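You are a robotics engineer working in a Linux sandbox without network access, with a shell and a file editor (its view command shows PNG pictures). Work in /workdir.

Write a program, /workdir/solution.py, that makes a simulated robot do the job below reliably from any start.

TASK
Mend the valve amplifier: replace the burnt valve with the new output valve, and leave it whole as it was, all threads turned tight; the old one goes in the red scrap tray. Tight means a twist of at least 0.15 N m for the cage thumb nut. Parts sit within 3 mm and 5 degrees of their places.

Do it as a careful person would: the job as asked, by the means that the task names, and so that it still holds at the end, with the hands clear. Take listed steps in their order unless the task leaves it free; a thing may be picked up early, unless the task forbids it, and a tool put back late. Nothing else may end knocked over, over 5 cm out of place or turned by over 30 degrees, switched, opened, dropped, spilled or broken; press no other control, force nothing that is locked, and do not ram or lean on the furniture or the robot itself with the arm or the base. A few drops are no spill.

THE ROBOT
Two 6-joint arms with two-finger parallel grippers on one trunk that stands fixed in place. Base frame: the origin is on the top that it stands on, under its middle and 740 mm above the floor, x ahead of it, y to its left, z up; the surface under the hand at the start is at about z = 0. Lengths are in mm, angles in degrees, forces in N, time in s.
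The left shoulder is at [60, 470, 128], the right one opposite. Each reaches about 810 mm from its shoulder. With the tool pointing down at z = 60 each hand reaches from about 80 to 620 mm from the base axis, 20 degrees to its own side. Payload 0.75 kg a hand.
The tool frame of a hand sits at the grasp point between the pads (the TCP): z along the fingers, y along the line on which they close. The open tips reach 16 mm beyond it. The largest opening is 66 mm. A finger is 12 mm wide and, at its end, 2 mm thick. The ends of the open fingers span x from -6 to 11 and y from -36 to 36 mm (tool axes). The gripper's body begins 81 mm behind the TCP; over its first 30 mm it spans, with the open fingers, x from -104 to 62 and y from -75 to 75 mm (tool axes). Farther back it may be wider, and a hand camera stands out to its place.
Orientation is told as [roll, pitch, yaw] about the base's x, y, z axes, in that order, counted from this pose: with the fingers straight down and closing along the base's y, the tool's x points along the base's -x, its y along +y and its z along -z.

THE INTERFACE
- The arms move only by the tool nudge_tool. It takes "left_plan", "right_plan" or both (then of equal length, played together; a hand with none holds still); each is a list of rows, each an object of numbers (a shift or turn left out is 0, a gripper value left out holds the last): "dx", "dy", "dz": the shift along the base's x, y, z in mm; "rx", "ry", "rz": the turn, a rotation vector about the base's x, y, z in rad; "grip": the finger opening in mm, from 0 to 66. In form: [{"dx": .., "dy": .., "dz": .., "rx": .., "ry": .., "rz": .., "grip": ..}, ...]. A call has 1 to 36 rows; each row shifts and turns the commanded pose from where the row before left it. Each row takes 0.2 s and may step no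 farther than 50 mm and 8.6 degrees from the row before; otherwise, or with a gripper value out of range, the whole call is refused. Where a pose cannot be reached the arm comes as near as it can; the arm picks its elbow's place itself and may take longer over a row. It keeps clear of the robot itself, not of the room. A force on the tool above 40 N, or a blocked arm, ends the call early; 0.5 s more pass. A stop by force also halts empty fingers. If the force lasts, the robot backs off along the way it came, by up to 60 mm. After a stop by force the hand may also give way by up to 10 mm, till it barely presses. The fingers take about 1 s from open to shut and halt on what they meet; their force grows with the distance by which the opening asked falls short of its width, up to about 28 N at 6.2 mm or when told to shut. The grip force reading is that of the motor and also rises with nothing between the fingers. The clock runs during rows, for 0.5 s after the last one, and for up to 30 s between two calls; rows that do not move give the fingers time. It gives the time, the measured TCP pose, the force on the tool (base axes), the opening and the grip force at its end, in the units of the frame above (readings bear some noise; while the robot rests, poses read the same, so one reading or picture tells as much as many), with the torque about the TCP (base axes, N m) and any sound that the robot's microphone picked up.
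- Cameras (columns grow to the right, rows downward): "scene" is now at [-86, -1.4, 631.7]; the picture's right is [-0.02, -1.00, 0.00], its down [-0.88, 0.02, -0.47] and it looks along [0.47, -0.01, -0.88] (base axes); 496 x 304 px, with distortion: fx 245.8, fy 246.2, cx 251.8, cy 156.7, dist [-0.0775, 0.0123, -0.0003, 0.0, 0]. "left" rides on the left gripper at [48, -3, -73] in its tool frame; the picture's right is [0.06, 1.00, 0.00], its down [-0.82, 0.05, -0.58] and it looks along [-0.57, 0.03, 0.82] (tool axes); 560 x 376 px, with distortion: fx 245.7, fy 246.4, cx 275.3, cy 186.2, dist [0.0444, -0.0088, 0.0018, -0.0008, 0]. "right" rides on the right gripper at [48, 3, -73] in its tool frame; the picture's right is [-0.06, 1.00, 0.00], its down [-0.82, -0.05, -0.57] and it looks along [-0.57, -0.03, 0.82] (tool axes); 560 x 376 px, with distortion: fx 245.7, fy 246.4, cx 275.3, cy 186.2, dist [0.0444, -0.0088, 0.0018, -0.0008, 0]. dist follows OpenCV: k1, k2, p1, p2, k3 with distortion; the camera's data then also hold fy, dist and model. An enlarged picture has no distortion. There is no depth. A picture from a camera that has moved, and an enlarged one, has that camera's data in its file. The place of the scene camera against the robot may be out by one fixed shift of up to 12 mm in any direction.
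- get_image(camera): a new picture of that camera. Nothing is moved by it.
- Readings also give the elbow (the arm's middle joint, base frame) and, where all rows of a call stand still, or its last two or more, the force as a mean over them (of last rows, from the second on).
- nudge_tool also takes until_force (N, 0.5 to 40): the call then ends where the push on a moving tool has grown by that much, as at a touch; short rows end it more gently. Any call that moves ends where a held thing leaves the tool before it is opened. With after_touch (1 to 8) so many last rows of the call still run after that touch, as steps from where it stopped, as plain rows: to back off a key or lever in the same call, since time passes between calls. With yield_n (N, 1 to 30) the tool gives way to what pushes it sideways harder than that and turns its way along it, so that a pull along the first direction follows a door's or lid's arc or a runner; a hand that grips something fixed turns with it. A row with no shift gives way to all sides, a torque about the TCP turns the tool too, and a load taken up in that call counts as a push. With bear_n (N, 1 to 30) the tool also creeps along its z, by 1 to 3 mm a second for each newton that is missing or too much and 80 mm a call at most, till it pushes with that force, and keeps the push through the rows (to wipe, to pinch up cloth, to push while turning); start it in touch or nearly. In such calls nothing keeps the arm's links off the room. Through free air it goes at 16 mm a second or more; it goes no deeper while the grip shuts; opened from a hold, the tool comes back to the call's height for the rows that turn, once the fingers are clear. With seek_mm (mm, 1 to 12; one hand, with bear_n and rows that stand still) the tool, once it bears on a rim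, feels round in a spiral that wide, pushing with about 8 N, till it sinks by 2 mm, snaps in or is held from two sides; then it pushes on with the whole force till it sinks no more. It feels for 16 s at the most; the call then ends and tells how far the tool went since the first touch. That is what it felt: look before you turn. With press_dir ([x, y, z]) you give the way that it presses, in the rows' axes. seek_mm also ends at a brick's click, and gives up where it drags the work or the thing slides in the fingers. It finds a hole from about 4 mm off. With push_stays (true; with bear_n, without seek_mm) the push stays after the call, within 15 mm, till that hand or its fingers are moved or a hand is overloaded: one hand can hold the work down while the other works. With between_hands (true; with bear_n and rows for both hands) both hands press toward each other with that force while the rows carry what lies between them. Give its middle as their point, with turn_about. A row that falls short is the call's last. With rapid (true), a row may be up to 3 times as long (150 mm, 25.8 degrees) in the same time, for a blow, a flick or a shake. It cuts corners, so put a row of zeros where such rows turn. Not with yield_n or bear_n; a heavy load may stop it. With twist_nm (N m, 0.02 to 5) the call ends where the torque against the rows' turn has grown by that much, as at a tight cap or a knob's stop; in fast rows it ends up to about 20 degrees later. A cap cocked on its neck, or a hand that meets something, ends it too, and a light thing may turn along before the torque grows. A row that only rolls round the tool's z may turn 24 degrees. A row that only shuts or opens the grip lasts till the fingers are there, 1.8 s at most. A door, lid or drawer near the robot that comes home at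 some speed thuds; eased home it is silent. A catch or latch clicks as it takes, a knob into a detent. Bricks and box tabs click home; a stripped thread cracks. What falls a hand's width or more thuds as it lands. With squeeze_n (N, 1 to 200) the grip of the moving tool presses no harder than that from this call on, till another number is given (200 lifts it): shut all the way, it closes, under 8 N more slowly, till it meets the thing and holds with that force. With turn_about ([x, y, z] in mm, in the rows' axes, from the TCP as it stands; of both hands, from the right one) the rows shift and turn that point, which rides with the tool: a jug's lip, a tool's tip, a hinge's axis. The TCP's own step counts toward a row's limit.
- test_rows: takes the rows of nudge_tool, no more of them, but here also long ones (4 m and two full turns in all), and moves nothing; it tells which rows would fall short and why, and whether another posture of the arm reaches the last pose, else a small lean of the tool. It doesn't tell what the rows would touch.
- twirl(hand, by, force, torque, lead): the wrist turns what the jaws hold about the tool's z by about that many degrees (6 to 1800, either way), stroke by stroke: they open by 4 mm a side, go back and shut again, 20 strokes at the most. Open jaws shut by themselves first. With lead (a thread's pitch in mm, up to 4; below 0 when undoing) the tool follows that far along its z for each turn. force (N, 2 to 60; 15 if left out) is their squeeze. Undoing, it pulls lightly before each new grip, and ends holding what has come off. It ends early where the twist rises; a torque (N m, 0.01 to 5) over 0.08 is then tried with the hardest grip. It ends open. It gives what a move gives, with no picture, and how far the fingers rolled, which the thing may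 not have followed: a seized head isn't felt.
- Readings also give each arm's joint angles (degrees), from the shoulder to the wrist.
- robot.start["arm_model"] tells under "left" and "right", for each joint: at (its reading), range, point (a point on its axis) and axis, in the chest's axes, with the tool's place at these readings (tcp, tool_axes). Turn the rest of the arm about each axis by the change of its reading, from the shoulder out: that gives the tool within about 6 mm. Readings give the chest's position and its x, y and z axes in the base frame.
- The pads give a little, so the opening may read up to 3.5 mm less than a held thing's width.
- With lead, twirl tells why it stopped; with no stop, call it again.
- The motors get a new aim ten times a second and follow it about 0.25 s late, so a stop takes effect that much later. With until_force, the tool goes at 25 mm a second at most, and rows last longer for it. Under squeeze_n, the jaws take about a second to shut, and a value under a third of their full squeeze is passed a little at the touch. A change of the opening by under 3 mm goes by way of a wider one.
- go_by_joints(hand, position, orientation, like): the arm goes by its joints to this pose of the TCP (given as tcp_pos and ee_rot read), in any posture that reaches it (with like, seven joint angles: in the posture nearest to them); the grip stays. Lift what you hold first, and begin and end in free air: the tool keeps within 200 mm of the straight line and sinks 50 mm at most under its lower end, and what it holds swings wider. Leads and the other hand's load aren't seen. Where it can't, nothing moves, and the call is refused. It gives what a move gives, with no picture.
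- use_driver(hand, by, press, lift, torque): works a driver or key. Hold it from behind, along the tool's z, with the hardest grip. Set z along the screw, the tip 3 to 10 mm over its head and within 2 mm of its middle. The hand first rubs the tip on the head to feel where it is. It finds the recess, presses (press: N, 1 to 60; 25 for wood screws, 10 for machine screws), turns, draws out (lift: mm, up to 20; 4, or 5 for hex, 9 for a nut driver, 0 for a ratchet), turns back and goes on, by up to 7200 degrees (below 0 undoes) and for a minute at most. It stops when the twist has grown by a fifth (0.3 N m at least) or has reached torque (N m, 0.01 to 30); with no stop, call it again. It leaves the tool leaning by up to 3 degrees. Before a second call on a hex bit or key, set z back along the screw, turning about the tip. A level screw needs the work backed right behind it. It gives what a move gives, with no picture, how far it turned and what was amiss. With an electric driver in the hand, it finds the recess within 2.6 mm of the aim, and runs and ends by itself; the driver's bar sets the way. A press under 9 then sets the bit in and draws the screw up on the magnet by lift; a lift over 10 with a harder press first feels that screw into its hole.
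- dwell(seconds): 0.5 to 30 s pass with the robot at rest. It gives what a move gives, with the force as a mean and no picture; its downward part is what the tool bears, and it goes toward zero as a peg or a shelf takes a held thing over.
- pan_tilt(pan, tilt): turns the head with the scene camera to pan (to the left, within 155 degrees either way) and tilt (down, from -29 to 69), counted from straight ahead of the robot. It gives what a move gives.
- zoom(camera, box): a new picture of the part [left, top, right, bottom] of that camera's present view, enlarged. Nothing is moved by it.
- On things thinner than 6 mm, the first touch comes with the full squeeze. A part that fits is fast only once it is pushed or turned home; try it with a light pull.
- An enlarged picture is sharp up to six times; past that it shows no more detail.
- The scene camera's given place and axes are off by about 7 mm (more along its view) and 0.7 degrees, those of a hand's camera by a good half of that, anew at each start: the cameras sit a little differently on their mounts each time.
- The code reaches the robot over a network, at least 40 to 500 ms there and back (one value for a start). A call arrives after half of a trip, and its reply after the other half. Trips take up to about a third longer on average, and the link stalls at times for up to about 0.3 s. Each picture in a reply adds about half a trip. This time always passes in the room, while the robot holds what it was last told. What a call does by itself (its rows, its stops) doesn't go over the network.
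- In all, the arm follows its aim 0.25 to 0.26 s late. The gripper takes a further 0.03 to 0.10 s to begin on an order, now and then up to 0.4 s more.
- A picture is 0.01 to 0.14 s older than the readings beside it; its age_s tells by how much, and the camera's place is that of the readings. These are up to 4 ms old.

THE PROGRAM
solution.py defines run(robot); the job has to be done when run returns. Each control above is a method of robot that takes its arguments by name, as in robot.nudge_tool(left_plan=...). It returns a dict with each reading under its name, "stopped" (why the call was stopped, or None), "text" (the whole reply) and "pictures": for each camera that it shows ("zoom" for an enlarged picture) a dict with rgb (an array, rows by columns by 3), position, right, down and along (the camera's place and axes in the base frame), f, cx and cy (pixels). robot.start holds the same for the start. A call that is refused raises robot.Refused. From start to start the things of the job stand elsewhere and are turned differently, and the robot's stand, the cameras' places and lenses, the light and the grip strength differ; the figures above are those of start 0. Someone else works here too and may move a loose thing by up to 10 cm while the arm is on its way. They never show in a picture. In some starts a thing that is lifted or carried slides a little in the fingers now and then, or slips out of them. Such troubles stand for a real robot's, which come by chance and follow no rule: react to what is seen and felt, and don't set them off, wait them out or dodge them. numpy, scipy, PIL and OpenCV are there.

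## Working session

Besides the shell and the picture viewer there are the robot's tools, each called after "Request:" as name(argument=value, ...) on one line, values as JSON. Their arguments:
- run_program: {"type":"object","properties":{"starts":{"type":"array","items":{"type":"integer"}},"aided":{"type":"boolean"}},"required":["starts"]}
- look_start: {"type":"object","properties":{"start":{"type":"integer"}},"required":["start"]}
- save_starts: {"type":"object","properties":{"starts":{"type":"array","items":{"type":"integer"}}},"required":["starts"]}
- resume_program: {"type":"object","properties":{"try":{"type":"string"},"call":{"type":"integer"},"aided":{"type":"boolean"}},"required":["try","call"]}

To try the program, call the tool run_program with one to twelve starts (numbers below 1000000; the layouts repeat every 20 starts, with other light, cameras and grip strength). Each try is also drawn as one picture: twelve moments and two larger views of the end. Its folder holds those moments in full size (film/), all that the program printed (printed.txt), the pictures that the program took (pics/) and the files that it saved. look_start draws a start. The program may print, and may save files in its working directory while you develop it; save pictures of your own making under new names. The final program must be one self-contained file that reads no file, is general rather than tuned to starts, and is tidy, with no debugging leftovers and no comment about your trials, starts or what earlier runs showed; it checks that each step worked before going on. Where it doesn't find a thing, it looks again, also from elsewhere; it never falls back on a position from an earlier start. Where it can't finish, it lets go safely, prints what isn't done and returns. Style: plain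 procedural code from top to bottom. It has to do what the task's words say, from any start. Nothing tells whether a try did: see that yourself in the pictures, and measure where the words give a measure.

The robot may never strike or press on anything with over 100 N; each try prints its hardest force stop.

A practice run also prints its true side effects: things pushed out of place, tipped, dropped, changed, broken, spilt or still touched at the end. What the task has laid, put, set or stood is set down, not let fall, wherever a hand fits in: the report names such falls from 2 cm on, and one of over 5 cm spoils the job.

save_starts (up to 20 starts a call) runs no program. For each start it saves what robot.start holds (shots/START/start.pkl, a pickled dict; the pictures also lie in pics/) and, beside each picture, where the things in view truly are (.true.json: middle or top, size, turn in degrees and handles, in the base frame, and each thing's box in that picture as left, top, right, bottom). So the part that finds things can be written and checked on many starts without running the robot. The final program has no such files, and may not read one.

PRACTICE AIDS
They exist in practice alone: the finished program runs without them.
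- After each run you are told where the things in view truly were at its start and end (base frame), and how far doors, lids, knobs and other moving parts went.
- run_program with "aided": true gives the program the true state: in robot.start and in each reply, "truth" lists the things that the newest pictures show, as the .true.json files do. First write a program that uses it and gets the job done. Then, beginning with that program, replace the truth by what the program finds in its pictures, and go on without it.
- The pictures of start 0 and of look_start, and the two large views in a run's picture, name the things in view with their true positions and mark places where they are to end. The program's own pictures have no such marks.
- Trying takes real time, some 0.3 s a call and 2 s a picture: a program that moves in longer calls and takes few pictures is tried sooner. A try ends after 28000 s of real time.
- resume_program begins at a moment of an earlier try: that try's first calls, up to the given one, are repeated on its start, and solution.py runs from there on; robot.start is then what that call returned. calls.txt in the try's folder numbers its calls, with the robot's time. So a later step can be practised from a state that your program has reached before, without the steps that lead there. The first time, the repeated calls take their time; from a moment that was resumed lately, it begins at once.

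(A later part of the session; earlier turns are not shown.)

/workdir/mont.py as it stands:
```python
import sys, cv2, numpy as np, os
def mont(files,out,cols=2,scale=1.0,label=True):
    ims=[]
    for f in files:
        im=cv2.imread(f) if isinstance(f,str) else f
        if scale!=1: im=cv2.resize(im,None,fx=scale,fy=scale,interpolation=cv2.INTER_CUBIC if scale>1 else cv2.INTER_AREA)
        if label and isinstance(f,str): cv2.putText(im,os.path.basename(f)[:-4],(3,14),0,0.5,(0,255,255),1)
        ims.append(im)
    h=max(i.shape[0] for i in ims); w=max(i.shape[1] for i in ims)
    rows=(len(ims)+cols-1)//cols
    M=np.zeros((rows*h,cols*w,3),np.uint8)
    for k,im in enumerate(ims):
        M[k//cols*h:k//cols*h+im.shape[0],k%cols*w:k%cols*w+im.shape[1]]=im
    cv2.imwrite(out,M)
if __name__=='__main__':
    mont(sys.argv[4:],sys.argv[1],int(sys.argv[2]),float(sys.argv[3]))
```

Request:
run_program(starts=[1,2,3,4,5,6,7,8,9,13,15,18], aided=true)

```text
start 1: the program ran to its end; ended at 1133 s after 563 calls; force stops 0; side effects: none; picture: runs/024_start1/film.png
truly, at the start (base frame, mm): valve cage middle [252.0, 50.0, 104.0], turned -90.0 degrees; output valve middle [252.0, 104.0, 100.0], turned -90.0 degrees; output valve middle [114.0, 111.0, 43.0], turned -36.0 degrees; rectifier valve middle [252.0, -4.0, 100.0], turned -90.0 degrees; cage thumb nut middle [252.0, 172.0, 68.0], turned -90.0 degrees; cage thumb nut middle [252.0, -72.0, 68.0], turned -90.0 degrees; burnt valve middle [252.0, 50.0, 100.0], turned -90.0 degrees; red scrap tray top [345.0, -225.0, 4.0], turned -90.0 degrees; amplifier chassis middle [293.0, 50.0, 62.0], turned -90.0 degrees; scrap tray middle [345.0, -225.0, 17.0], turned -90.0 degrees; valve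 holder middle [235.0, -270.0, 10.0], turned 0.0 degrees; leaflet middle [577.0, -54.0, 133.0], turned -97.0 degrees
truly, at the end (base frame, mm): valve cage middle [253.0, 50.0, 104.0], turned -90.0 degrees; output valve middle [333.0, -220.0, 50.0], turned -28.0 degrees; output valve middle [252.0, 50.0, 100.0], turned -90.0 degrees; rectifier valve middle [252.0, -4.0, 100.0], turned -90.0 degrees; cage thumb nut middle [252.0, 172.0, 67.0], turned -1.0 degrees; cage thumb nut middle [252.0, -72.0, 67.0], turned -30.0 degrees; burnt valve middle [333.0, -229.0, 19.0], turned -13.0 degrees; red scrap tray top [345.0, -225.0, 4.0], turned -90.0 degrees; valve holder middle [235.0, -270.0, 10.0], turned 0.0 degrees; scrap tray middle [345.0, -225.0, 17.0], turned -90.0 degrees; amplifier chassis middle [293.0, 50.0, 62.0], turned -90.0 degrees
laying the burnt valve in the tray: the burnt valve is not in the tray
laying the burnt valve in the tray: the right hand finds no clear way
putting the thumb nuts on: the amplifier is not where it was
putting the thumb nuts on: the amplifier is not where it was
putting the thumb nuts on: the amplifier is not where it was
putting the thumb nuts on: the amplifier is not where it was
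putting the thumb nuts on: the amplifier is not where it was
The amplifier is mended.

start 2: the program ran to its end; ended at 752 s after 434 calls; force stops 0; side effects: none; picture: runs/024_start2/film.png
truly, at the start (base frame, mm): valve cage middle [202.0, 100.0, 104.0], turned -90.0 degrees; output valve middle [202.0, 154.0, 100.0], turned -90.0 degrees; output valve middle [42.0, 138.0, 43.0], turned 111.0 degrees; rectifier valve middle [202.0, 46.0, 100.0], turned -90.0 degrees; cage thumb nut middle [202.0, 222.0, 68.0], turned -90.0 degrees; cage thumb nut middle [202.0, -22.0, 68.0], turned -90.0 degrees; burnt valve middle [202.0, 100.0, 100.0], turned -90.0 degrees; red scrap tray top [295.0, -175.0, 4.0], turned -90.0 degrees; amplifier chassis middle [243.0, 100.0, 62.0], turned -90.0 degrees; leaflet middle [524.0, 91.0, 133.0], turned -86.0 degrees; valve holder middle [185.0, -220.0, 10.0], turned 0.0 degrees; scrap tray middle [295.0, -175.0, 17.0], turned -90.0 degrees
truly, at the end (base frame, mm): valve cage middle [329.0, 414.0, 48.0], turned -89.0 degrees; output valve middle [202.0, 154.0, 100.0], turned -90.0 degrees; output valve middle [202.0, 100.0, 100.0], turned -88.0 degrees; rectifier valve middle [202.0, 46.0, 100.0], turned -90.0 degrees; cage thumb nut middle [209.0, 312.0, 10.0], turned -100.0 degrees; cage thumb nut middle [112.0, -87.0, 10.0], turned 4.0 degrees; burnt valve middle [294.0, -184.0, 19.0], turned -10.0 degrees; red scrap tray top [295.0, -175.0, 4.0], turned -90.0 degrees; valve holder middle [185.0, -220.0, 10.0], turned 0.0 degrees; scrap tray middle [295.0, -175.0, 17.0], turned -90.0 degrees; amplifier chassis middle [243.0, 100.0, 62.0], turned -90.0 degrees; leaflet middle [524.0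, 91.0, 133.0], turned -86.0 degrees
putting the cage back: the cage is not where it was
putting the cage back: the cage is out of reach
putting the cage back: the cage is out of reach
putting the cage back: the cage is out of reach
putting the cage back: the cage is out of reach
putting the cage back: the cage is out of reach
putting the cage back: the cage is out of reach
Not done: putting the cage back, putting the thumb nuts on, tightening the thumb nuts, the last check.

start 3: the program ran to its end; ended at 1475 s after 1238 calls; force stops 0; side effects: none; picture: runs/024_start3/film.png
truly, at the start (base frame, mm): valve cage middle [252.0, 50.0, 104.0], turned -90.0 degrees; output valve middle [252.0, 104.0, 100.0], turned -90.0 degrees; output valve middle [114.0, 8.0, 43.0], turned 144.0 degrees; rectifier valve middle [252.0, -4.0, 100.0], turned -90.0 degrees; cage thumb nut middle [252.0, 172.0, 68.0], turned -90.0 degrees; cage thumb nut middle [252.0, -72.0, 68.0], turned -90.0 degrees; burnt valve middle [252.0, 50.0, 100.0], turned -90.0 degrees; red scrap tray top [345.0, -225.0, 4.0], turned -90.0 degrees; amplifier chassis middle [293.0, 50.0, 62.0], turned -90.0 degrees; scrap tray middle [345.0, -225.0, 17.0], turned -90.0 degrees; leaflet middle [532.0, -54.0, 133.0], turned -89.0 degrees; valve holder middle [235.0, -270.0, 10.0], turned 0.0 degrees
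truly, at the end (base frame, mm): valve cage middle [308.0, 389.0, 48.0], turned -90.0 degrees; output valve middle [252.0, 104.0, 100.0], turned -90.0 degrees; output valve middle [127.0, -111.0, 16.0], turned 11.0 degrees; rectifier valve middle [252.0, -4.0, 100.0], turned -90.0 degrees; cage thumb nut middle [230.0, 262.0, 10.0], turned -67.0 degrees; cage thumb nut middle [163.0, -136.0, 10.0], turned -6.0 degrees; burnt valve middle [346.0, -231.0, 19.0], turned 11.0 degrees; red scrap tray top [345.0, -225.0, 4.0], turned -90.0 degrees; valve holder middle [235.0, -270.0, 10.0], turned 0.0 degrees; scrap tray middle [345.0, -225.0, 17.0], turned -90.0 degrees; amplifier chassis middle [293.0, 50.0, 62.0], turned -90.0 degrees; leaflet middle [532.0, -54.0, 133.0], turned -89.0 degrees
laying the burnt valve in the tray: the burnt valve is nowhere to be seen
laying the burnt valve in the tray: the burnt valve is nowhere to be seen
laying the burnt valve in the tray: the burnt valve is nowhere to be seen
fitting the new valve: the new valve does not go into its socket
fitting the new valve: the new valve does not go into its socket
fitting the new valve: the new valve is nowhere to be seen
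fitting the new valve: the new valve is nowhere to be seen
fitting the new valve: the new valve is nowhere to be seen
fitting the new valve: the new valve is nowhere to be seen
fitting the new valve: the new valve is nowhere to be seen
Not done: fitting the new valve, putting the cage back, putting the thumb nuts on, tightening the thumb nuts, the last check.

start 4: the program ran to its end; ended at 1053 s after 698 calls; force stops 1, the hardest at 44 N; side effects: va out is still touched; picture: runs/024_start4/film.png
truly, at the start (base frame, mm): valve cage middle [202.0, 100.0, 104.0], turned -90.0 degrees; output valve middle [202.0, 154.0, 100.0], turned -90.0 degrees; output valve middle [60.0, 93.0, 43.0], turned -83.0 degrees; rectifier valve middle [202.0, 46.0, 100.0], turned -90.0 degrees; cage thumb nut middle [202.0, 222.0, 68.0], turned -90.0 degrees; cage thumb nut middle [202.0, -22.0, 68.0], turned -90.0 degrees; burnt valve middle [202.0, 100.0, 100.0], turned -90.0 degrees; red scrap tray top [295.0, -175.0, 4.0], turned -90.0 degrees; amplifier chassis middle [243.0, 100.0, 62.0], turned -90.0 degrees; leaflet middle [520.0, 64.0, 133.0], turned -82.0 degrees; valve holder middle [185.0, -220.0, 10.0], turned 0.0 degrees; scrap tray middle [295.0, -175.0, 17.0], turned -90.0 degrees
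truly, at the end (base frame, mm): valve cage middle [259.0, 439.0, 48.0], turned -90.0 degrees; output valve middle [202.0, 154.0, 100.0], turned -90.0 degrees; output valve middle [35.0, -56.0, 16.0], turned 153.0 degrees; rectifier valve middle [202.0, 46.0, 100.0], turned -90.0 degrees; cage thumb nut middle [177.0, 312.0, 10.0], turned -69.0 degrees; cage thumb nut middle [116.0, -89.0, 10.0], turned 2.0 degrees; burnt valve middle [287.0, -177.0, 19.0], turned -169.0 degrees; red scrap tray top [295.0, -175.0, 4.0], turned -90.0 degrees; valve holder middle [185.0, -220.0, 10.0], turned 0.0 degrees; scrap tray middle [295.0, -175.0, 17.0], turned -90.0 degrees; amplifier chassis middle [243.0, 100.0, 62.0], turned -90.0 degrees; leaflet middle [520.0, 64.0, 133.0], turned -82.0 degrees
fitting the new valve: the new valve does not go into its socket
fitting the new valve: the new valve is nowhere to be seen
fitting the new valve: stopped in row 2 (right hand): the force on the tool passed its limit at 44 N (the readings are from after the stop); the commanded pose is now the measured one
fitting the new valve: the amplifier is not where it was
fitting the new valve: row 1 steps farther than a row can; nothing moved
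fitting the new valve: row 1 steps farther than a row can; nothing moved
fitting the new valve: row 1 steps farther than a row can; nothing moved
letting go: row 1 steps farther than a row can; nothing moved
letting go: row 1 steps farther than a row can; nothing moved
letting go: row 1 steps farther than a row can; nothing moved
Not done: fitting the new valve, putting the cage back, putting the thumb nuts on, tightening the thumb nuts, the last check.

start 5: the program ran to its end; ended at 1190 s after 1031 calls; force stops 0; side effects: none; picture: runs/024_start5/film.png
truly, at the start (base frame, mm): valve cage middle [252.0, 50.0, 104.0], turned -90.0 degrees; output valve middle [252.0, 104.0, 100.0], turned -90.0 degrees; output valve middle [92.0, -113.0, 43.0], turned 174.0 degrees; rectifier valve middle [252.0, -4.0, 100.0], turned -90.0 degrees; cage thumb nut middle [252.0, 172.0, 68.0], turned -90.0 degrees; cage thumb nut middle [252.0, -72.0, 68.0], turned -90.0 degrees; burnt valve middle [252.0, 50.0, 100.0], turned -90.0 degrees; red scrap tray top [345.0, -225.0, 4.0], turned -90.0 degrees; amplifier chassis middle [293.0, 50.0, 62.0], turned -90.0 degrees; scrap tray middle [345.0, -225.0, 17.0], turned -90.0 degrees; valve holder middle [235.0, -270.0, 10.0], turned 0.0 degrees; leaflet middle [588.0, 145.0, 133.0], turned -85.0 degrees
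truly, at the end (base frame, mm): valve cage middle [310.0, 389.0, 48.0], turned -90.0 degrees; output valve middle [252.0, 104.0, 100.0], turned -90.0 degrees; output valve middle [148.0, -96.0, 23.0], turned -29.0 degrees; rectifier valve middle [252.0, -4.0, 100.0], turned -90.0 degrees; cage thumb nut middle [227.0, 261.0, 10.0], turned -65.0 degrees; cage thumb nut middle [166.0, -139.0, 10.0], turned -5.0 degrees; burnt valve middle [345.0, -229.0, 19.0], turned 9.0 degrees; red scrap tray top [345.0, -225.0, 4.0], turned -90.0 degrees; valve holder middle [235.0, -270.0, 10.0], turned 0.0 degrees; scrap tray middle [345.0, -225.0, 17.0], turned -90.0 degrees; amplifier chassis middle [293.0, 50.0, 62.0], turned -90.0 degrees; leaflet middle [588.0, 145.0, 133.0], turned -85.0 degrees
laying the burnt valve in the tray: the burnt valve is nowhere to be seen
fitting the new valve: the new valve does not go into its socket
fitting the new valve: the new valve is nowhere to be seen
fitting the new valve: the new valve is nowhere to be seen
fitting the new valve: the new valve is nowhere to be seen
fitting the new valve: the new valve is nowhere to be seen
fitting the new valve: the new valve is nowhere to be seen
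fitting the new valve: the new valve is nowhere to be seen
Not done: fitting the new valve, putting the cage back, putting the thumb nuts on, tightening the thumb nuts, the last check.

start 6: the program ran to its end; ended at 1381 s after 876 calls; force stops 0; side effects: none; picture: runs/024_start6/film.png
truly, at the start (base frame, mm): valve cage middle [252.0, 50.0, 104.0], turned -90.0 degrees; output valve middle [252.0, 104.0, 100.0], turned -90.0 degrees; output valve middle [102.0, -216.0, 43.0], turned -77.0 degrees; rectifier valve middle [252.0, -4.0, 100.0], turned -90.0 degrees; cage thumb nut middle [252.0, 172.0, 68.0], turned -90.0 degrees; cage thumb nut middle [252.0, -72.0, 68.0], turned -90.0 degrees; burnt valve middle [252.0, 50.0, 100.0], turned -90.0 degrees; red scrap tray top [345.0, -225.0, 4.0], turned -90.0 degrees; amplifier chassis middle [293.0, 50.0, 62.0], turned -90.0 degrees; scrap tray middle [345.0, -225.0, 17.0], turned -90.0 degrees; valve holder middle [235.0, -270.0, 10.0], turned 0.0 degrees; leaflet middle [508.0, -26.0, 133.0], turned -90.0 degrees
truly, at the end (base frame, mm): valve cage middle [309.0, 389.0, 48.0], turned -90.0 degrees; output valve middle [252.0, 104.0, 100.0], turned -90.0 degrees; output valve middle [102.0, -216.0, 43.0], turned -77.0 degrees; rectifier valve middle [252.0, -4.0, 100.0], turned -90.0 degrees; cage thumb nut middle [229.0, 262.0, 10.0], turned 9.0 degrees; cage thumb nut middle [162.0, -136.0, 10.0], turned -2.0 degrees; burnt valve middle [345.0, -223.0, 20.0], turned 9.0 degrees; red scrap tray top [345.0, -225.0, 4.0], turned -90.0 degrees; valve holder middle [235.0, -270.0, 10.0], turned 0.0 degrees; scrap tray middle [345.0, -225.0, 17.0], turned -90.0 degrees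; amplifier chassis middle [293.0, 50.0, 62.0], turned -90.0 degrees; leaflet middle [508.0, -26.0, 133.0], turned -90.0 degrees
laying the burnt valve in the tray: there is no way into the tray
laying the burnt valve in the tray: the burnt valve is nowhere to be seen
laying the burnt valve in the tray: the burnt valve is nowhere to be seen
laying the burnt valve in the tray: the burnt valve is nowhere to be seen
laying the burnt valve in the tray: the burnt valve is nowhere to be seen
laying the burnt valve in the tray: the burnt valve is nowhere to be seen
laying the burnt valve in the tray: the burnt valve is nowhere to be seen
Not done: laying the burnt valve in the tray, fitting the new valve, putting the cage back, putting the thumb nuts on, tightening the thumb nuts, the last check.

start 7: the program ran to its end; ended at 1192 s after 867 calls; force stops 0; side effects: none; picture: runs/024_start7/film.png
truly, at the start (base frame, mm): valve cage middle [152.0, 0.0, 104.0], turned -90.0 degrees; output valve middle [152.0, 54.0, 100.0], turned -90.0 degrees; output valve middle [41.0, -135.0, 43.0], turned 90.0 degrees; rectifier valve middle [152.0, -54.0, 100.0], turned -90.0 degrees; cage thumb nut middle [152.0, 122.0, 68.0], turned -90.0 degrees; cage thumb nut middle [152.0, -122.0, 68.0], turned -90.0 degrees; burnt valve middle [152.0, 0.0, 100.0], turned -90.0 degrees; red scrap tray top [245.0, -275.0, 4.0], turned -90.0 degrees; scrap tray middle [245.0, -275.0, 17.0], turned -90.0 degrees; valve holder middle [135.0, -320.0, 10.0], turned 0.0 degrees; amplifier chassis middle [193.0, 0.0, 62.0], turned -90.0 degrees; leaflet middle [454.0, 48.0, 133.0], turned -77.0 degrees
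truly, at the end (base frame, mm): valve cage middle [224.0, 324.0, 48.0], turned -90.0 degrees; output valve middle [-42.0, -148.0, 16.0], turned 151.0 degrees; output valve middle [41.0, -135.0, 43.0], turned 90.0 degrees; rectifier valve middle [152.0, -54.0, 100.0], turned -90.0 degrees; cage thumb nut middle [126.0, 212.0, 10.0], turned 2.0 degrees; cage thumb nut middle [64.0, -205.0, 10.0], turned -4.0 degrees; burnt valve middle [252.0, -274.0, 19.0], turned -174.0 degrees; red scrap tray top [245.0, -275.0, 4.0], turned -90.0 degrees; scrap tray middle [245.0, -275.0, 17.0], turned -90.0 degrees; valve holder middle [135.0, -320.0, 10.0], turned 0.0 degrees; leaflet middle [454.0, 48.0, 133.0], turned -77.0 degrees; amplifier chassis middle [193.0, 0.0, 62.0], turned -90.0 degrees
laying the burnt valve in the tray: the burnt valve is not in the tray
laying the burnt valve in the tray: there is no way into the tray
laying the burnt valve in the tray: the burnt valve is nowhere to be seen
laying the burnt valve in the tray: the burnt valve is nowhere to be seen
laying the burnt valve in the tray: the burnt valve is nowhere to be seen
laying the burnt valve in the tray: the burnt valve is nowhere to be seen
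laying the burnt valve in the tray: the burnt valve is nowhere to be seen
Not done: laying the burnt valve in the tray, fitting the new valve, putting the cage back, putting the thumb nuts on, tightening the thumb nuts, the last check.

start 8: the program ran to its end; ended at 431 s after 213 calls; force stops 0; side effects: none; picture: runs/024_start8/film.png
truly, at the start (base frame, mm): valve cage middle [202.0, 50.0, 104.0], turned -90.0 degrees; output valve middle [202.0, 104.0, 100.0], turned -90.0 degrees; output valve middle [5.0, -183.0, 43.0], turned 43.0 degrees; rectifier valve middle [202.0, -4.0, 100.0], turned -90.0 degrees; cage thumb nut middle [202.0, 172.0, 68.0], turned -90.0 degrees; cage thumb nut middle [202.0, -72.0, 68.0], turned -90.0 degrees; burnt valve middle [202.0, 50.0, 100.0], turned -90.0 degrees; red scrap tray top [295.0, -225.0, 4.0], turned -90.0 degrees; amplifier chassis middle [243.0, 50.0, 62.0], turned -90.0 degrees; scrap tray middle [295.0, -225.0, 17.0], turned -90.0 degrees; valve holder middle [185.0, -270.0, 10.0], turned 0.0 degrees; leaflet middle [514.0, -5.0, 133.0], turned -84.0 degrees
truly, at the end (base frame, mm): valve cage middle [202.0, 50.0, 104.0], turned -90.0 degrees; output valve middle [202.0, 104.0, 100.0], turned -90.0 degrees; output valve middle [5.0, -183.0, 43.0], turned 43.0 degrees; rectifier valve middle [202.0, -4.0, 100.0], turned -90.0 degrees; cage thumb nut middle [174.0, 261.0, 10.0], turned -67.0 degrees; cage thumb nut middle [115.0, -138.0, 10.0], turned 10.0 degrees; burnt valve middle [202.0, 50.0, 100.0], turned -90.0 degrees; red scrap tray top [295.0, -225.0, 4.0], turned -90.0 degrees; valve holder middle [185.0, -270.0, 10.0], turned 0.0 degrees; scrap tray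 middle [295.0, -225.0, 17.0], turned -90.0 degrees; amplifier chassis middle [243.0, 50.0, 62.0], turned -90.0 degrees
taking the cage off: the amplifier is not where it was
taking the cage off: the amplifier is not where it was
taking the cage off: the amplifier is not where it was
taking the cage off: the amplifier is not where it was
taking the cage off: the amplifier is not where it was
taking the cage off: the amplifier is not where it was
taking the cage off: the amplifier is not where it was
Not done: taking the cage off, laying the burnt valve in the tray, fitting the new valve, putting the cage back, putting the thumb nuts on, tightening the thumb nuts, the last check.

start 9: the program ran to its end; ended at 1237 s after 923 calls; force stops 0; side effects: none; picture: runs/024_start9/film.png
truly, at the start (base frame, mm): valve cage middle [152.0, 50.0, 104.0], turned -90.0 degrees; output valve middle [152.0, 104.0, 100.0], turned -90.0 degrees; output valve middle [41.0, 115.0, 43.0], turned 72.0 degrees; rectifier valve middle [152.0, -4.0, 100.0], turned -90.0 degrees; cage thumb nut middle [152.0, 172.0, 68.0], turned -90.0 degrees; cage thumb nut middle [152.0, -72.0, 68.0], turned -90.0 degrees; burnt valve middle [152.0, 50.0, 100.0], turned -90.0 degrees; red scrap tray top [245.0, -225.0, 4.0], turned -90.0 degrees; leaflet middle [430.0, 23.0, 133.0], turned -86.0 degrees; amplifier chassis middle [193.0, 50.0, 62.0], turned -90.0 degrees; scrap tray middle [245.0, -225.0, 17.0], turned -90.0 degrees; valve holder middle [135.0, -270.0, 10.0], turned 0.0 degrees
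truly, at the end (base frame, mm): valve cage middle [224.0, 373.0, 48.0], turned -90.0 degrees; output valve middle [152.0, 104.0, 100.0], turned -90.0 degrees; output valve middle [41.0, 115.0, 43.0], turned 72.0 degrees; rectifier valve middle [152.0, -4.0, 100.0], turned -90.0 degrees; cage thumb nut middle [126.0, 261.0, 10.0], turned -73.0 degrees; cage thumb nut middle [64.0, -138.0, 10.0], turned 0.0 degrees; burnt valve middle [244.0, -222.0, 20.0], turned 169.0 degrees; red scrap tray top [245.0, -225.0, 4.0], turned -90.0 degrees; scrap tray middle [245.0, -225.0, 17.0], turned -90.0 degrees; valve holder middle [135.0, -270.0, 10.0], turned 0.0 degrees; amplifier chassis middle [193.0, 50.0, 62.0], turned -90.0 degrees; leaflet middle [430.0, 23.0, 133.0], turned -86.0 degrees
laying the burnt valve in the tray: the burnt valve is not in the tray
laying the burnt valve in the tray: the burnt valve is nowhere to be seen
laying the burnt valve in the tray: the burnt valve is nowhere to be seen
laying the burnt valve in the tray: the burnt valve is nowhere to be seen
laying the burnt valve in the tray: the burnt valve is nowhere to be seen
laying the burnt valve in the tray: the burnt valve is nowhere to be seen
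laying the burnt valve in the tray: the burnt valve is nowhere to be seen
Not done: laying the burnt valve in the tray, fitting the new valve, putting the cage back, putting the thumb nuts on, tightening the thumb nuts, the last check.

start 13: the program ran to its end; ended at 1494 s after 771 calls; force stops 0; side effects: none; picture: runs/024_start13/film.png
truly, at the start (base frame, mm): valve cage middle [252.0, 100.0, 104.0], turned -90.0 degrees; output valve middle [252.0, 154.0, 100.0], turned -90.0 degrees; output valve middle [116.0, -114.0, 43.0], turned 74.0 degrees; rectifier valve middle [252.0, 46.0, 100.0], turned -90.0 degrees; cage thumb nut middle [252.0, 222.0, 68.0], turned -90.0 degrees; cage thumb nut middle [252.0, -22.0, 68.0], turned -90.0 degrees; burnt valve middle [252.0, 100.0, 100.0], turned -90.0 degrees; red scrap tray top [345.0, -175.0, 4.0], turned -90.0 degrees; amplifier chassis middle [293.0, 100.0, 62.0], turned -90.0 degrees; scrap tray middle [345.0, -175.0, 17.0], turned -90.0 degrees; leaflet middle [557.0, 191.0, 133.0], turned -106.0 degrees; valve holder middle [235.0, -220.0, 10.0], turned 0.0 degrees
truly, at the end (base frame, mm): valve cage middle [252.0, 100.0, 104.0], turned -90.0 degrees; output valve middle [252.0, 154.0, 100.0], turned -90.0 degrees; output valve middle [252.0, 100.0, 100.0], turned -91.0 degrees; rectifier valve middle [252.0, 46.0, 100.0], turned -90.0 degrees; cage thumb nut middle [252.0, 222.0, 67.0], turned -8.0 degrees; cage thumb nut middle [252.0, -22.0, 67.0], turned -62.0 degrees; burnt valve middle [342.0, -182.0, 19.0], turned -169.0 degrees; red scrap tray top [345.0, -175.0, 4.0], turned -90.0 degrees; valve holder middle [235.0, -220.0, 10.0], turned 0.0 degrees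; amplifier chassis middle [293.0, 100.0, 62.0], turned -90.0 degrees; scrap tray middle [345.0, -175.0, 17.0], turned -90.0 degrees; leaflet middle [557.0, 191.0, 133.0], turned -106.0 degrees
the last check: the burnt valve is out of reach
the last check: the burnt valve is out of reach
the last check: the burnt valve is out of reach
the last check: the burnt valve is out of reach
the last check: the burnt valve is out of reach
the last check: the burnt valve is out of reach
the last check: the burnt valve is out of reach
Not done: the last check.

start 15: the program ran to its end; ended at 217 s after 72 calls; force stops 0; side effects: va nut is still touched; picture: runs/024_start15/film.png
truly, at the start (base frame, mm): valve cage middle [152.0, 100.0, 104.0], turned -90.0 degrees; output valve middle [152.0, 154.0, 100.0], turned -90.0 degrees; output valve middle [63.0, 90.0, 43.0], turned -73.0 degrees; rectifier valve middle [152.0, 46.0, 100.0], turned -90.0 degrees; cage thumb nut middle [152.0, 222.0, 68.0], turned -90.0 degrees; cage thumb nut middle [152.0, -22.0, 68.0], turned -90.0 degrees; burnt valve middle [152.0, 100.0, 100.0], turned -90.0 degrees; red scrap tray top [245.0, -175.0, 4.0], turned -90.0 degrees; leaflet middle [422.0, 226.0, 133.0], turned -97.0 degrees; amplifier chassis middle [193.0, 100.0, 62.0], turned -90.0 degrees; valve holder middle [135.0, -220.0, 10.0], turned 0.0 degrees; scrap tray middle [245.0, -175.0, 17.0], turned -90.0 degrees
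truly, at the end (base frame, mm): valve cage middle [152.0, 100.0, 104.0], turned -90.0 degrees; output valve middle [152.0, 154.0, 100.0], turned -90.0 degrees; output valve middle [63.0, 90.0, 43.0], turned -73.0 degrees; rectifier valve middle [152.0, 46.0, 100.0], turned -90.0 degrees; cage thumb nut middle [153.0, 218.0, 95.0], turned -7.0 degrees; cage thumb nut middle [152.0, -22.0, 73.0], turned 6.0 degrees; burnt valve middle [152.0, 100.0, 100.0], turned -90.0 degrees; red scrap tray top [245.0, -175.0, 4.0], turned -90.0 degrees; amplifier chassis middle [193.0, 100.0, 62.0], turned -90.0 degrees; leaflet middle [422.0, 226.0, 133.0], turned -97.0 degrees; scrap tray middle [245.0, -175.0, 17.0], turned -90.0 degrees; valve holder middle [135.0, -220.0, 10.0], turned 0.0 degrees
undoing the thumb nuts: there is no room for the left nut
undoing the thumb nuts: there is no room for the left nut
undoing the thumb nuts: there is no room for the left nut
undoing the thumb nuts: there is no room for the left nut
undoing the thumb nuts: there is no room for the left nut
undoing the thumb nuts: there is no room for the left nut
undoing the thumb nuts: there is no room for the left nut
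letting go: there is no room for the left nut
letting go: there is no room for the left nut
letting go: there is no room for the left nut
Not done: undoing the thumb nuts, taking the cage off, laying the burnt valve in the tray, fitting the new valve, putting the cage back, putting the thumb nuts on, tightening the thumb nuts, the last check.

start 18: the program ran to its end; ended at 885 s after 547 calls; force stops 0; side effects: none; picture: runs/024_start18/film.png
truly, at the start (base frame, mm): valve cage middle [252.0, 100.0, 104.0], turned -90.0 degrees; output valve middle [252.0, 154.0, 100.0], turned -90.0 degrees; output valve middle [106.0, -61.0, 15.0], turned -172.0 degrees; rectifier valve middle [252.0, 46.0, 100.0], turned -90.0 degrees; cage thumb nut middle [252.0, 222.0, 68.0], turned -90.0 degrees; cage thumb nut middle [252.0, -22.0, 68.0], turned -90.0 degrees; burnt valve middle [252.0, 100.0, 100.0], turned -90.0 degrees; red scrap tray top [345.0, -175.0, 4.0], turned -90.0 degrees; amplifier chassis middle [293.0, 100.0, 62.0], turned -90.0 degrees; leaflet middle [540.0, 152.0, 133.0], turned -81.0 degrees; valve holder middle [143.0, -224.0, 10.0], turned 10.0 degrees; scrap tray middle [345.0, -175.0, 17.0], turned -90.0 degrees
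truly, at the end (base frame, mm): valve cage middle [308.0, 440.0, 48.0], turned -90.0 degrees; output valve middle [252.0, 154.0, 100.0], turned -90.0 degrees; output valve middle [116.0, 72.0, 15.0], turned 179.0 degrees; rectifier valve middle [252.0, 46.0, 100.0], turned -90.0 degrees; burnt valve middle [352.0, -182.0, 19.0], turned -11.0 degrees; red scrap tray top [345.0, -175.0, 4.0], turned -90.0 degrees; amplifier chassis middle [293.0, 100.0, 62.0], turned -90.0 degrees; valve holder middle [143.0, -224.0, 10.0], turned 10.0 degrees; scrap tray middle [345.0, -175.0, 17.0], turned -90.0 degrees; leaflet middle [540.0, 152.0, 133.0], turned -81.0 degrees
laying the burnt valve in the tray: the burnt valve is nowhere to be seen
fitting the new valve: there is no good grip on the new valve
fitting the new valve: the new valve is not where it was
fitting the new valve: the left hand cannot reach
fitting the new valve: the left hand cannot reach
fitting the new valve: the left hand cannot reach
fitting the new valve: the left hand cannot reach
fitting the new valve: the left hand cannot reach
letting go: the left hand cannot reach
letting go: the left hand cannot reach
letting go: the left hand cannot reach
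Not done: fitting the new valve, putting the cage back, putting the thumb nuts on, tightening the thumb nuts, the last check.
```

```bash
cd /workdir; for s in 1 3 5 6 7 9 13 18; do echo "== $s"; grep -a "burnt valve at\|TROUBLE\|heard" runs/024_start$s/dbg.txt | cut -c1-170 | head -12; done
```

```text
== 1
[118]    >> nudge_tool heard: pop | STOPPED None
[142] burnt valve at [ -28. -364.    0.] score 0.26 n 136 x [ 0.2  -0.3   0.05] [-0.04  0.04  1.  ]
[143] burnt valve at [188. 488.   0.] score 0.19 n 117 x [ 0.69 -1.34 -0.04] [-0.14 -0.08  4.44]
[144] burnt valve at [ -16. -408.    0.] score 0.26 n 137 x [0.81 0.22 0.06] [-0.02 -0.06 -1.66]
[145] burnt valve at [ -44. -248.    0.] score 0.26 n 154 x [0.63 0.03 0.02] [-0.08  0.03 -0.99]
[146] burnt valve at [-204.  -40.    0.] score 0.36 n 136 x [-0.64  0.19  0.01] [-0.15 -0.02  0.63]
[147] burnt valve at [-236.   -4.    0.] score 0.27 n 135 x [1.25 0.42 0.11] [-0.17  0.07 -3.52]
[148] burnt valve at [124. 116.  56.] score 0.32 n 138 x [1.12 0.22 0.06] [0.2  0.1  0.75]
[151] burnt valve at [ -20. -356.    0.] score 0.30 n 138 x [ 1.11 -0.16  0.07] [-0.   -0.26  0.12]
[152] burnt valve at [ -28. -248.    0.] score 0.37 n 138 x [-0.12  1.06 -0.06] [-0.   -0.3   0.12]
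[153] burnt valve at [-320.  240.    0.] score 0.20 n 71 x [-0.04 -0.14 -0.03] [-0.01  0.02  0.  ]
[154] burnt valve at [ -24. -296.    0.] score 0.38 n 138 x [ 0.8  -0.18 -0.  ] [-0.   -0.36  0.11]
== 3
[134]    >> nudge_tool heard: pop | STOPPED None
[159] burnt valve at [184. 500.   0.] score 0.24 n 139 x [0.97 0.52 0.08] [ 0.08  0.04 -2.4 ]
[160] burnt valve at [-260.  640.    0.] score 0.12 n 126 x [-0.59 -0.58 -0.05] [-0.02  0.02 -0.56]
[161] burnt valve at [  32. -272.    0.] score 0.32 n 140 x [-0.11 -0.8   0.02] [-0.24  0.32 -0.  ]
[162] burnt valve at [-236.  -96.    0.] score 0.30 n 135 x [0.49 0.2  0.03] [ 0.04 -0.02 -0.43]
[163] burnt valve at [ -52. -352.    0.] score 0.26 n 137 x [-0.72  1.1  -0.01] [-0.02  0.03  0.91]
[164] burnt valve at [  -8. -412.    0.] score 0.26 n 136 x [ 0.03 -0.12  0.01] [-0.03 -0.05 -1.54]
[165] burnt valve at [-32. 116.  56.] score 0.34 n 121 x [-0.37  0.83 -0.02] [-0.02 -0.02  0.52]
[168] burnt valve at [-320.  236.    0.] score 0.26 n 110 x [-0.41  0.33  0.02] [ 0.03  0.03 -0.91]
[169] burnt valve at [ -28. -248.    0.] score 0.37 n 138 x [ 0.13 -0.55  0.08] [-0.   -0.17  0.12]
[170] burnt valve at [ -20. -352.    0.] score 0.32 n 137 x [-0.53  1.06 -0.11] [-0.01 -0.08  0.16]
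[171] burnt valve at [-132. -392.    0.] score 0.16 n 83 x [ 0.63 -0.56  0.08] [0.01 0.04 0.  ]
== 5
[132]    >> nudge_tool heard: pop | STOPPED None
[157] burnt valve at [-148.  564.    0.] score 0.29 n 136 x [ 0.03 -1.03 -0.08] [-0.38 -0.96 -0.75]
[158] burnt valve at [  4. 636.   0.] score 0.07 n 51 x [ 0.14 -0.74 -0.05] [-0.01 -0.   -0.  ]
[159] burnt valve at [188. 496.   0.] score 0.19 n 119 x [ 0.3  -0.35 -0.  ] [-0.15 -0.    3.96]
[160] burnt valve at [-340. -284.    0.] score 0.42 n 72 x [-1.07 -1.08  0.03] [ 0.02 -0.72  0.48]
[161] burnt valve at [ 48. 648.   0.] score 0.14 n 122 x [-1.26 -0.36 -0.07] [-0.01  0.01  0.22]
[162] burnt valve at [-340.  140.    0.] score 0.37 n 71 x [-1.33  0.85  0.01] [-0.01 -0.54 -0.19]
[163] burnt valve at [-32. 116.  56.] score 0.32 n 121 x [ 0.13 -0.31  0.01] [-0.05  0.03 -0.79]
[166] burnt valve at [-328.  228.    0.] score 0.13 n 102 x [-0.18 -0.27 -0.02] [-0.01 -0.01 -0.  ]
[167] burnt valve at [ -28. -248.    0.] score 0.38 n 138 x [-0.12  0.86 -0.1 ] [-0.   -0.39  0.08]
[168] burnt valve at [ -20. -356.    0.] score 0.30 n 138 x [ 1.4  -0.03  0.03] [-0.   -0.37  0.12]
[169] burnt valve at [ -24. -296.    0.] score 0.36 n 138 x [ 0.9  -0.18  0.01] [-0.   -0.39  0.11]
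== 6
[129]    >> nudge_tool heard: pop | STOPPED None
[139] TROUBLE laying the burnt valve in the tray there is no way into the tray
[157] burnt valve at [-124.  -88.    0.] score 0.46 n 136 x [ 0.1   1.48 -0.09] [-0.22 -0.14 -2.89]
[158] burnt valve at [104. 636.   0.] score 0.05 n 75 x [ 0.27 -0.42 -0.02] [-0.02 -0.   -0.  ]
[159] burnt valve at [-128.  -40.    0.] score 0.47 n 136 x [ 0.18 -0.2  -0.11] [-0.23 -0.11 -2.02]
[160] burnt valve at [148. 648.   0.] score 0.04 n 95 x [ 0.35 -0.75 -0.04] [-0.01 -0.01 -0.  ]
[161] burnt valve at [ -64. -644.    0.] score 0.20 n 108 x [-0.36  0.49 -0.03] [-0.04  0.19 -0.7 ]
[162] burnt valve at [-252.   -4.    0.] score 0.26 n 135 x [ 0.82 -0.25  0.07] [-0.15 -0.02 -0.87]
[163] burnt valve at [-32. 112.  56.] score 0.31 n 121 x [0.55 0.18 0.01] [ 0.02  0.02 -0.5 ]
[174] burnt valve at [-124.  -88.    0.] score 0.47 n 136 x [ 0.09  1.48 -0.08] [-0.21 -0.14 -2.87]
[175] burnt valve at [104. 636.   0.] score 0.05 n 75 x [ 0.26 -0.42 -0.02] [-0.01 -0.01 -0.  ]
[176] burnt valve at [-132.  -40.    0.] score 0.39 n 136 x [ 3.55 -0.65  0.14] [0.05 0.08 2.3 ]
== 7
[130]    >> nudge_tool heard: pop | STOPPED None
[162] burnt valve at [176. 208.   0.] score 0.38 n 138 x [0.88 0.25 0.01] [ 0.01 -0.02 -0.06]
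[163] burnt valve at [-236.  644.    0.] score 0.12 n 102 x [-1.12 -0.52 -0.03] [-0.01 -0.01  0.41]
[164] burnt valve at [-184. -636.    0.] score 0.19 n 107 x [-0.04  0.7  -0.03] [ 0.   -0.1  -0.13]
[165] burnt valve at [ 100. -240.    4.] score 0.35 n 154 x [ 0.81 -0.95  0.08] [-0.2   0.01 -0.39]
[166] burnt valve at [-96.   0.   0.] score 0.36 n 135 x [0.57 0.06 0.01] [-0.03 -0.03  0.94]
[167] burnt valve at [ 140. -348.    0.] score 0.26 n 154 x [-0.14 -0.96  0.01] [-0.03  0.08 -2.26]
[168] burnt valve at [-32. 116.  56.] score 0.30 n 138 x [ 0.44 -1.43 -0.02] [ 0.01 -0.03 -0.26]
[171] burnt valve at [176. 192.   0.] score 0.18 n 82 x [-0.26 -0.24  0.06] [ 0.    0.02 -0.  ]
[172] burnt valve at [188. 148.   0.] score 0.19 n 88 x [ 0.01 -0.25 -0.04] [ 0.09 -0.1   0.  ]
[173] burnt valve at [ -24. -244.    0.] score 0.38 n 138 x [ 0.17  0.9  -0.07] [-0.   -0.51  0.04]
[174] burnt valve at [-232. -392.    0.] score 0.24 n 72 x [-0.59  0.14  0.02] [ 0.02  0.01 -0.  ]
== 9
[140]    >> nudge_tool heard: pop | STOPPED None
[173] burnt valve at [  88. -312.    4.] score 0.44 n 154 x [-0.48 -0.19 -0.03] [-0.48  0.01 -0.18]
[174] burnt valve at [-164.  636.    0.] score 0.05 n 50 x [ 0.15 -0.25 -0.02] [-0. -0. -0.]
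[175] burnt valve at [-156.    0.    0.] score 0.26 n 136 x [-1.23 -0.92 -0.01] [ 0.02 -0.05  1.43]
[176] burnt valve at [ -48. -248.    0.] score 0.27 n 154 x [-0.79 -0.45 -0.06] [ 0.26  0.   -0.01]
[177] burnt valve at [-32. 112.  56.] score 0.29 n 136 x [-0.15  0.35 -0.01] [ 0.01 -0.1  -0.24]
[178] burnt valve at [ -32. -116.   56.] score 0.31 n 137 x [-0.04 -0.65  0.02] [ 0.01 -0.05 -0.3 ]
[181] burnt valve at [180. 164.   0.] score 0.25 n 136 x [-0.22  0.01 -0.  ] [-0.45  0.4  -0.49]
[182] burnt valve at [-192. -176.    0.] score 0.22 n 121 x [ 0.03  0.36 -0.11] [-0.03 -0.08 -0.76]
[183] burnt valve at [ -28. -244.    0.] score 0.36 n 138 x [-0.18 -0.14 -0.03] [-0.   -0.32  0.06]
[184] burnt valve at [-204. -412.    0.] score 0.11 n 82 x [ 0.23  0.37 -0.11] [ 0.22  0.15 -0.  ]
[185] burnt valve at [ -24. -292.    0.] score 0.37 n 138 x [ 0.69  0.05 -0.08] [-0.   -0.3   0.11]
== 13
[134]    >> nudge_tool heard: pop | STOPPED None
[159] burnt valve at [188. 636.   0.] score 0.05 n 67 x [0.08 0.1  0.01] [-0. -0.  0.]
[160] burnt valve at [ -16. -412.    0.] score 0.23 n 136 x [ 0.73 -0.21  0.02] [ 0.13 -0.01 -0.17]
[161] burnt valve at [144. 624.   0.] score 0.10 n 138 x [0.11 1.27 0.1 ] [ 0.07  0.04 -1.93]
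[162] burnt valve at [-332. -524.    0.] score 0.20 n 95 x [-0.55 -0.4   0.02] [ 0.14 -0.08 -0.  ]
[163] burnt valve at [-320.  328.    0.] score 0.21 n 136 x [-0.31 -1.2  -0.06] [-0.02 -0.4   1.37]
[164] burnt valve at [-140.  492.    0.] score 0.26 n 70 x [-0.05  0.98  0.06] [ 0.04  0.04 -0.  ]
[165] burnt valve at [-32. 112.  56.] score 0.28 n 137 x [-0.14 -0.68 -0.04] [-0.06 -0.04  1.22]
[168] burnt valve at [ -20. -364.    0.] score 0.34 n 138 x [ 0.92 -1.36  0.13] [-0.   -0.25  0.12]
[169] burnt valve at [-324.  232.    0.] score 0.25 n 98 x [ 0.04  0.15 -0.01] [-0.11  0.    0.13]
[170] burnt valve at [-192. -412.    0.] score 0.20 n 89 x [-1.32 -1.44  0.3 ] [-0.13  0.08 -0.06]
[171] burnt valve at [-144. -420.    0.] score 0.17 n 59 x [ 0.22  0.36 -0.08] [0.06 0.06 0.  ]
== 18
[135]    >> nudge_tool heard: pop | STOPPED None
[166] burnt valve at [-128. -260.    0.] score 0.25 n 154 x [-0.3   0.77 -0.02] [-0.03 -0.04  0.91]
[167] burnt valve at [-164.  560.    0.] score 0.18 n 137 x [-0.74 -0.79 -0.07] [-0.01  0.01 -0.37]
[168] burnt valve at [168. 216.   0.] score 0.32 n 138 x [ 0.06 -0.11  0.  ] [-0.48 -0.24 -0.99]
[169] burnt valve at [-104. -364.    0.] score 0.23 n 139 x [-0.74  0.19 -0.02] [-0.02 -0.01 -0.05]
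[170] burnt valve at [-40. 636.   0.] score 0.04 n 75 x [0.45 1.05 0.09] [ 0.01 -0.01  0.  ]
[171] burnt valve at [188. 460.   0.] score 0.19 n 140 x [0.7  0.65 0.08] [ 0.1   0.04 -2.22]
[172] burnt valve at [-32. 112.  56.] score 0.27 n 137 x [ 0.2  -0.19  0.02] [ 0.08  0.03 -0.74]
[175] burnt valve at [168. 224.   0.] score 0.17 n 101 x [-0.01 -0.01 -0.08] [-0.08  0.23 -0.  ]
[176] burnt valve at [-188. -404.    0.] score 0.10 n 83 x [-1.04 -0.82  0.2 ] [-0.02  0.04  0.  ]
[177] burnt valve at [180. 180.   0.] score 0.24 n 113 x [ 0.66  0.15 -0.03] [ 0.05 -0.08  0.  ]
[178] burnt valve at [-112. -240.    0.] score 0.24 n 131 x [-0.85  0.19  0.01] [-0.03 -0.03 -0.75]
```

```bash
cd /workdir; rm -f /tmp/m.png; ls runs/024_start1 | grep burnt_valve | head -20; ls runs/024_start1/pics | wc -l; ls runs/024_start1/pics | head -8
```

```text
f0120_hold_burnt_valve0.jpg
f0123_hold_burnt_valve0.jpg
f0142_burnt_valve0.jpg
f0143_burnt_valve0.jpg
f0144_burnt_valve0.jpg
f0145_burnt_valve0.jpg
f0146_burnt_valve0.jpg
f0147_burnt_valve0.jpg
f0148_burnt_valve0.jpg
f0151_burnt_valve0.jpg
f0152_burnt_valve0.jpg
f0153_burnt_valve0.jpg
f0154_burnt_valve0.jpg
f0155_burnt_valve0.jpg
f0156_burnt_valve0.jpg
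f0157_burnt_valve0.jpg
f0161_burnt_valve0.jpg
f0162_burnt_valve0.jpg
f0163_burnt_valve0.jpg
f0164_burnt_valve0.jpg
448
000_left.json
000_left.png
000_right.json
000_right.png
000_scene.json
000_scene.png
008_scene.json
008_scene.png
```

```bash
cd /workdir; cat > dev/lastscene.py <<'EOF'
import glob,sys
def scenes(run): return sorted(glob.glob(f'/workdir/runs/{run}/pics/*_scene.png'))
EOF
for s in 1 2 3 4 5 6 7 8 9 13 15 18; do echo $s $(ls runs/024_start$s/pics | grep scene.png | cut -d_ -f1 | tr '\n' ' ' | cut -c1-150); done; rm -f /tmp/m.png; python3 mont.py /tmp/m.png 3 1.3 $(for s in 1 2 3 4 5 6 7 8 9 13 15 18; do ls runs/024_start$s/pics/*_scene.png | sort -t/ -k4 -n | tail -1; done)
```

```text
1 000 008 010 107 134 169 251 253 266 284 336 346 353 392 427 488 606 610
2 000 008 010 114 149 188 220 233 265 285 287 299 316 318 330 347 349 361 378 380 392 409 411 423 440 442 454
3 000 008 010 1017 1019 1032 1109 1111 1124 117 1202 1204 1217 146 186 267 269 282 363 365 378 458 460 473 515 528 669 671 684 697 831 833 846 925 927 9
4 000 008 010 113 143 181 213 226 347 349 362 375 424 437 487 500 544 557 602 684 686 699
5 000 008 010 113 146 183 264 266 279 311 324 456 458 477 561 563 582 665 667 686 769 771 790 873 875 894 977 979 998
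6 000 008 010 113 143 181 183 198 273 371 453 455 468 548 550 563 643 645 658 740 742 755 836 838 851
7 000 008 010 108 137 182 217 219 243 272 316 337 339 363 453 455 479 568 570 594 685 687 711 800 802 826
8 000 008 010 109 123 125 130 144 146 151 165 167 172 186 188 193 206 208 213 226 228 233
9 000 008 010 118 149 194 229 231 250 272 345 433 435 455 542 544 564 651 653 672 759 761 781 867 869 889
13 000 008 010 120 152 187 218 231 312 371 407 503 519 539 541 550 565 585 587 596 611 632 634 643 658 678 680 689 705 725 727 736 752 773 775 784 800
15 000 008 010
18 000 008 010 118 146 186 270 272 291 329 376 410 445 477 514 516 529 561
```

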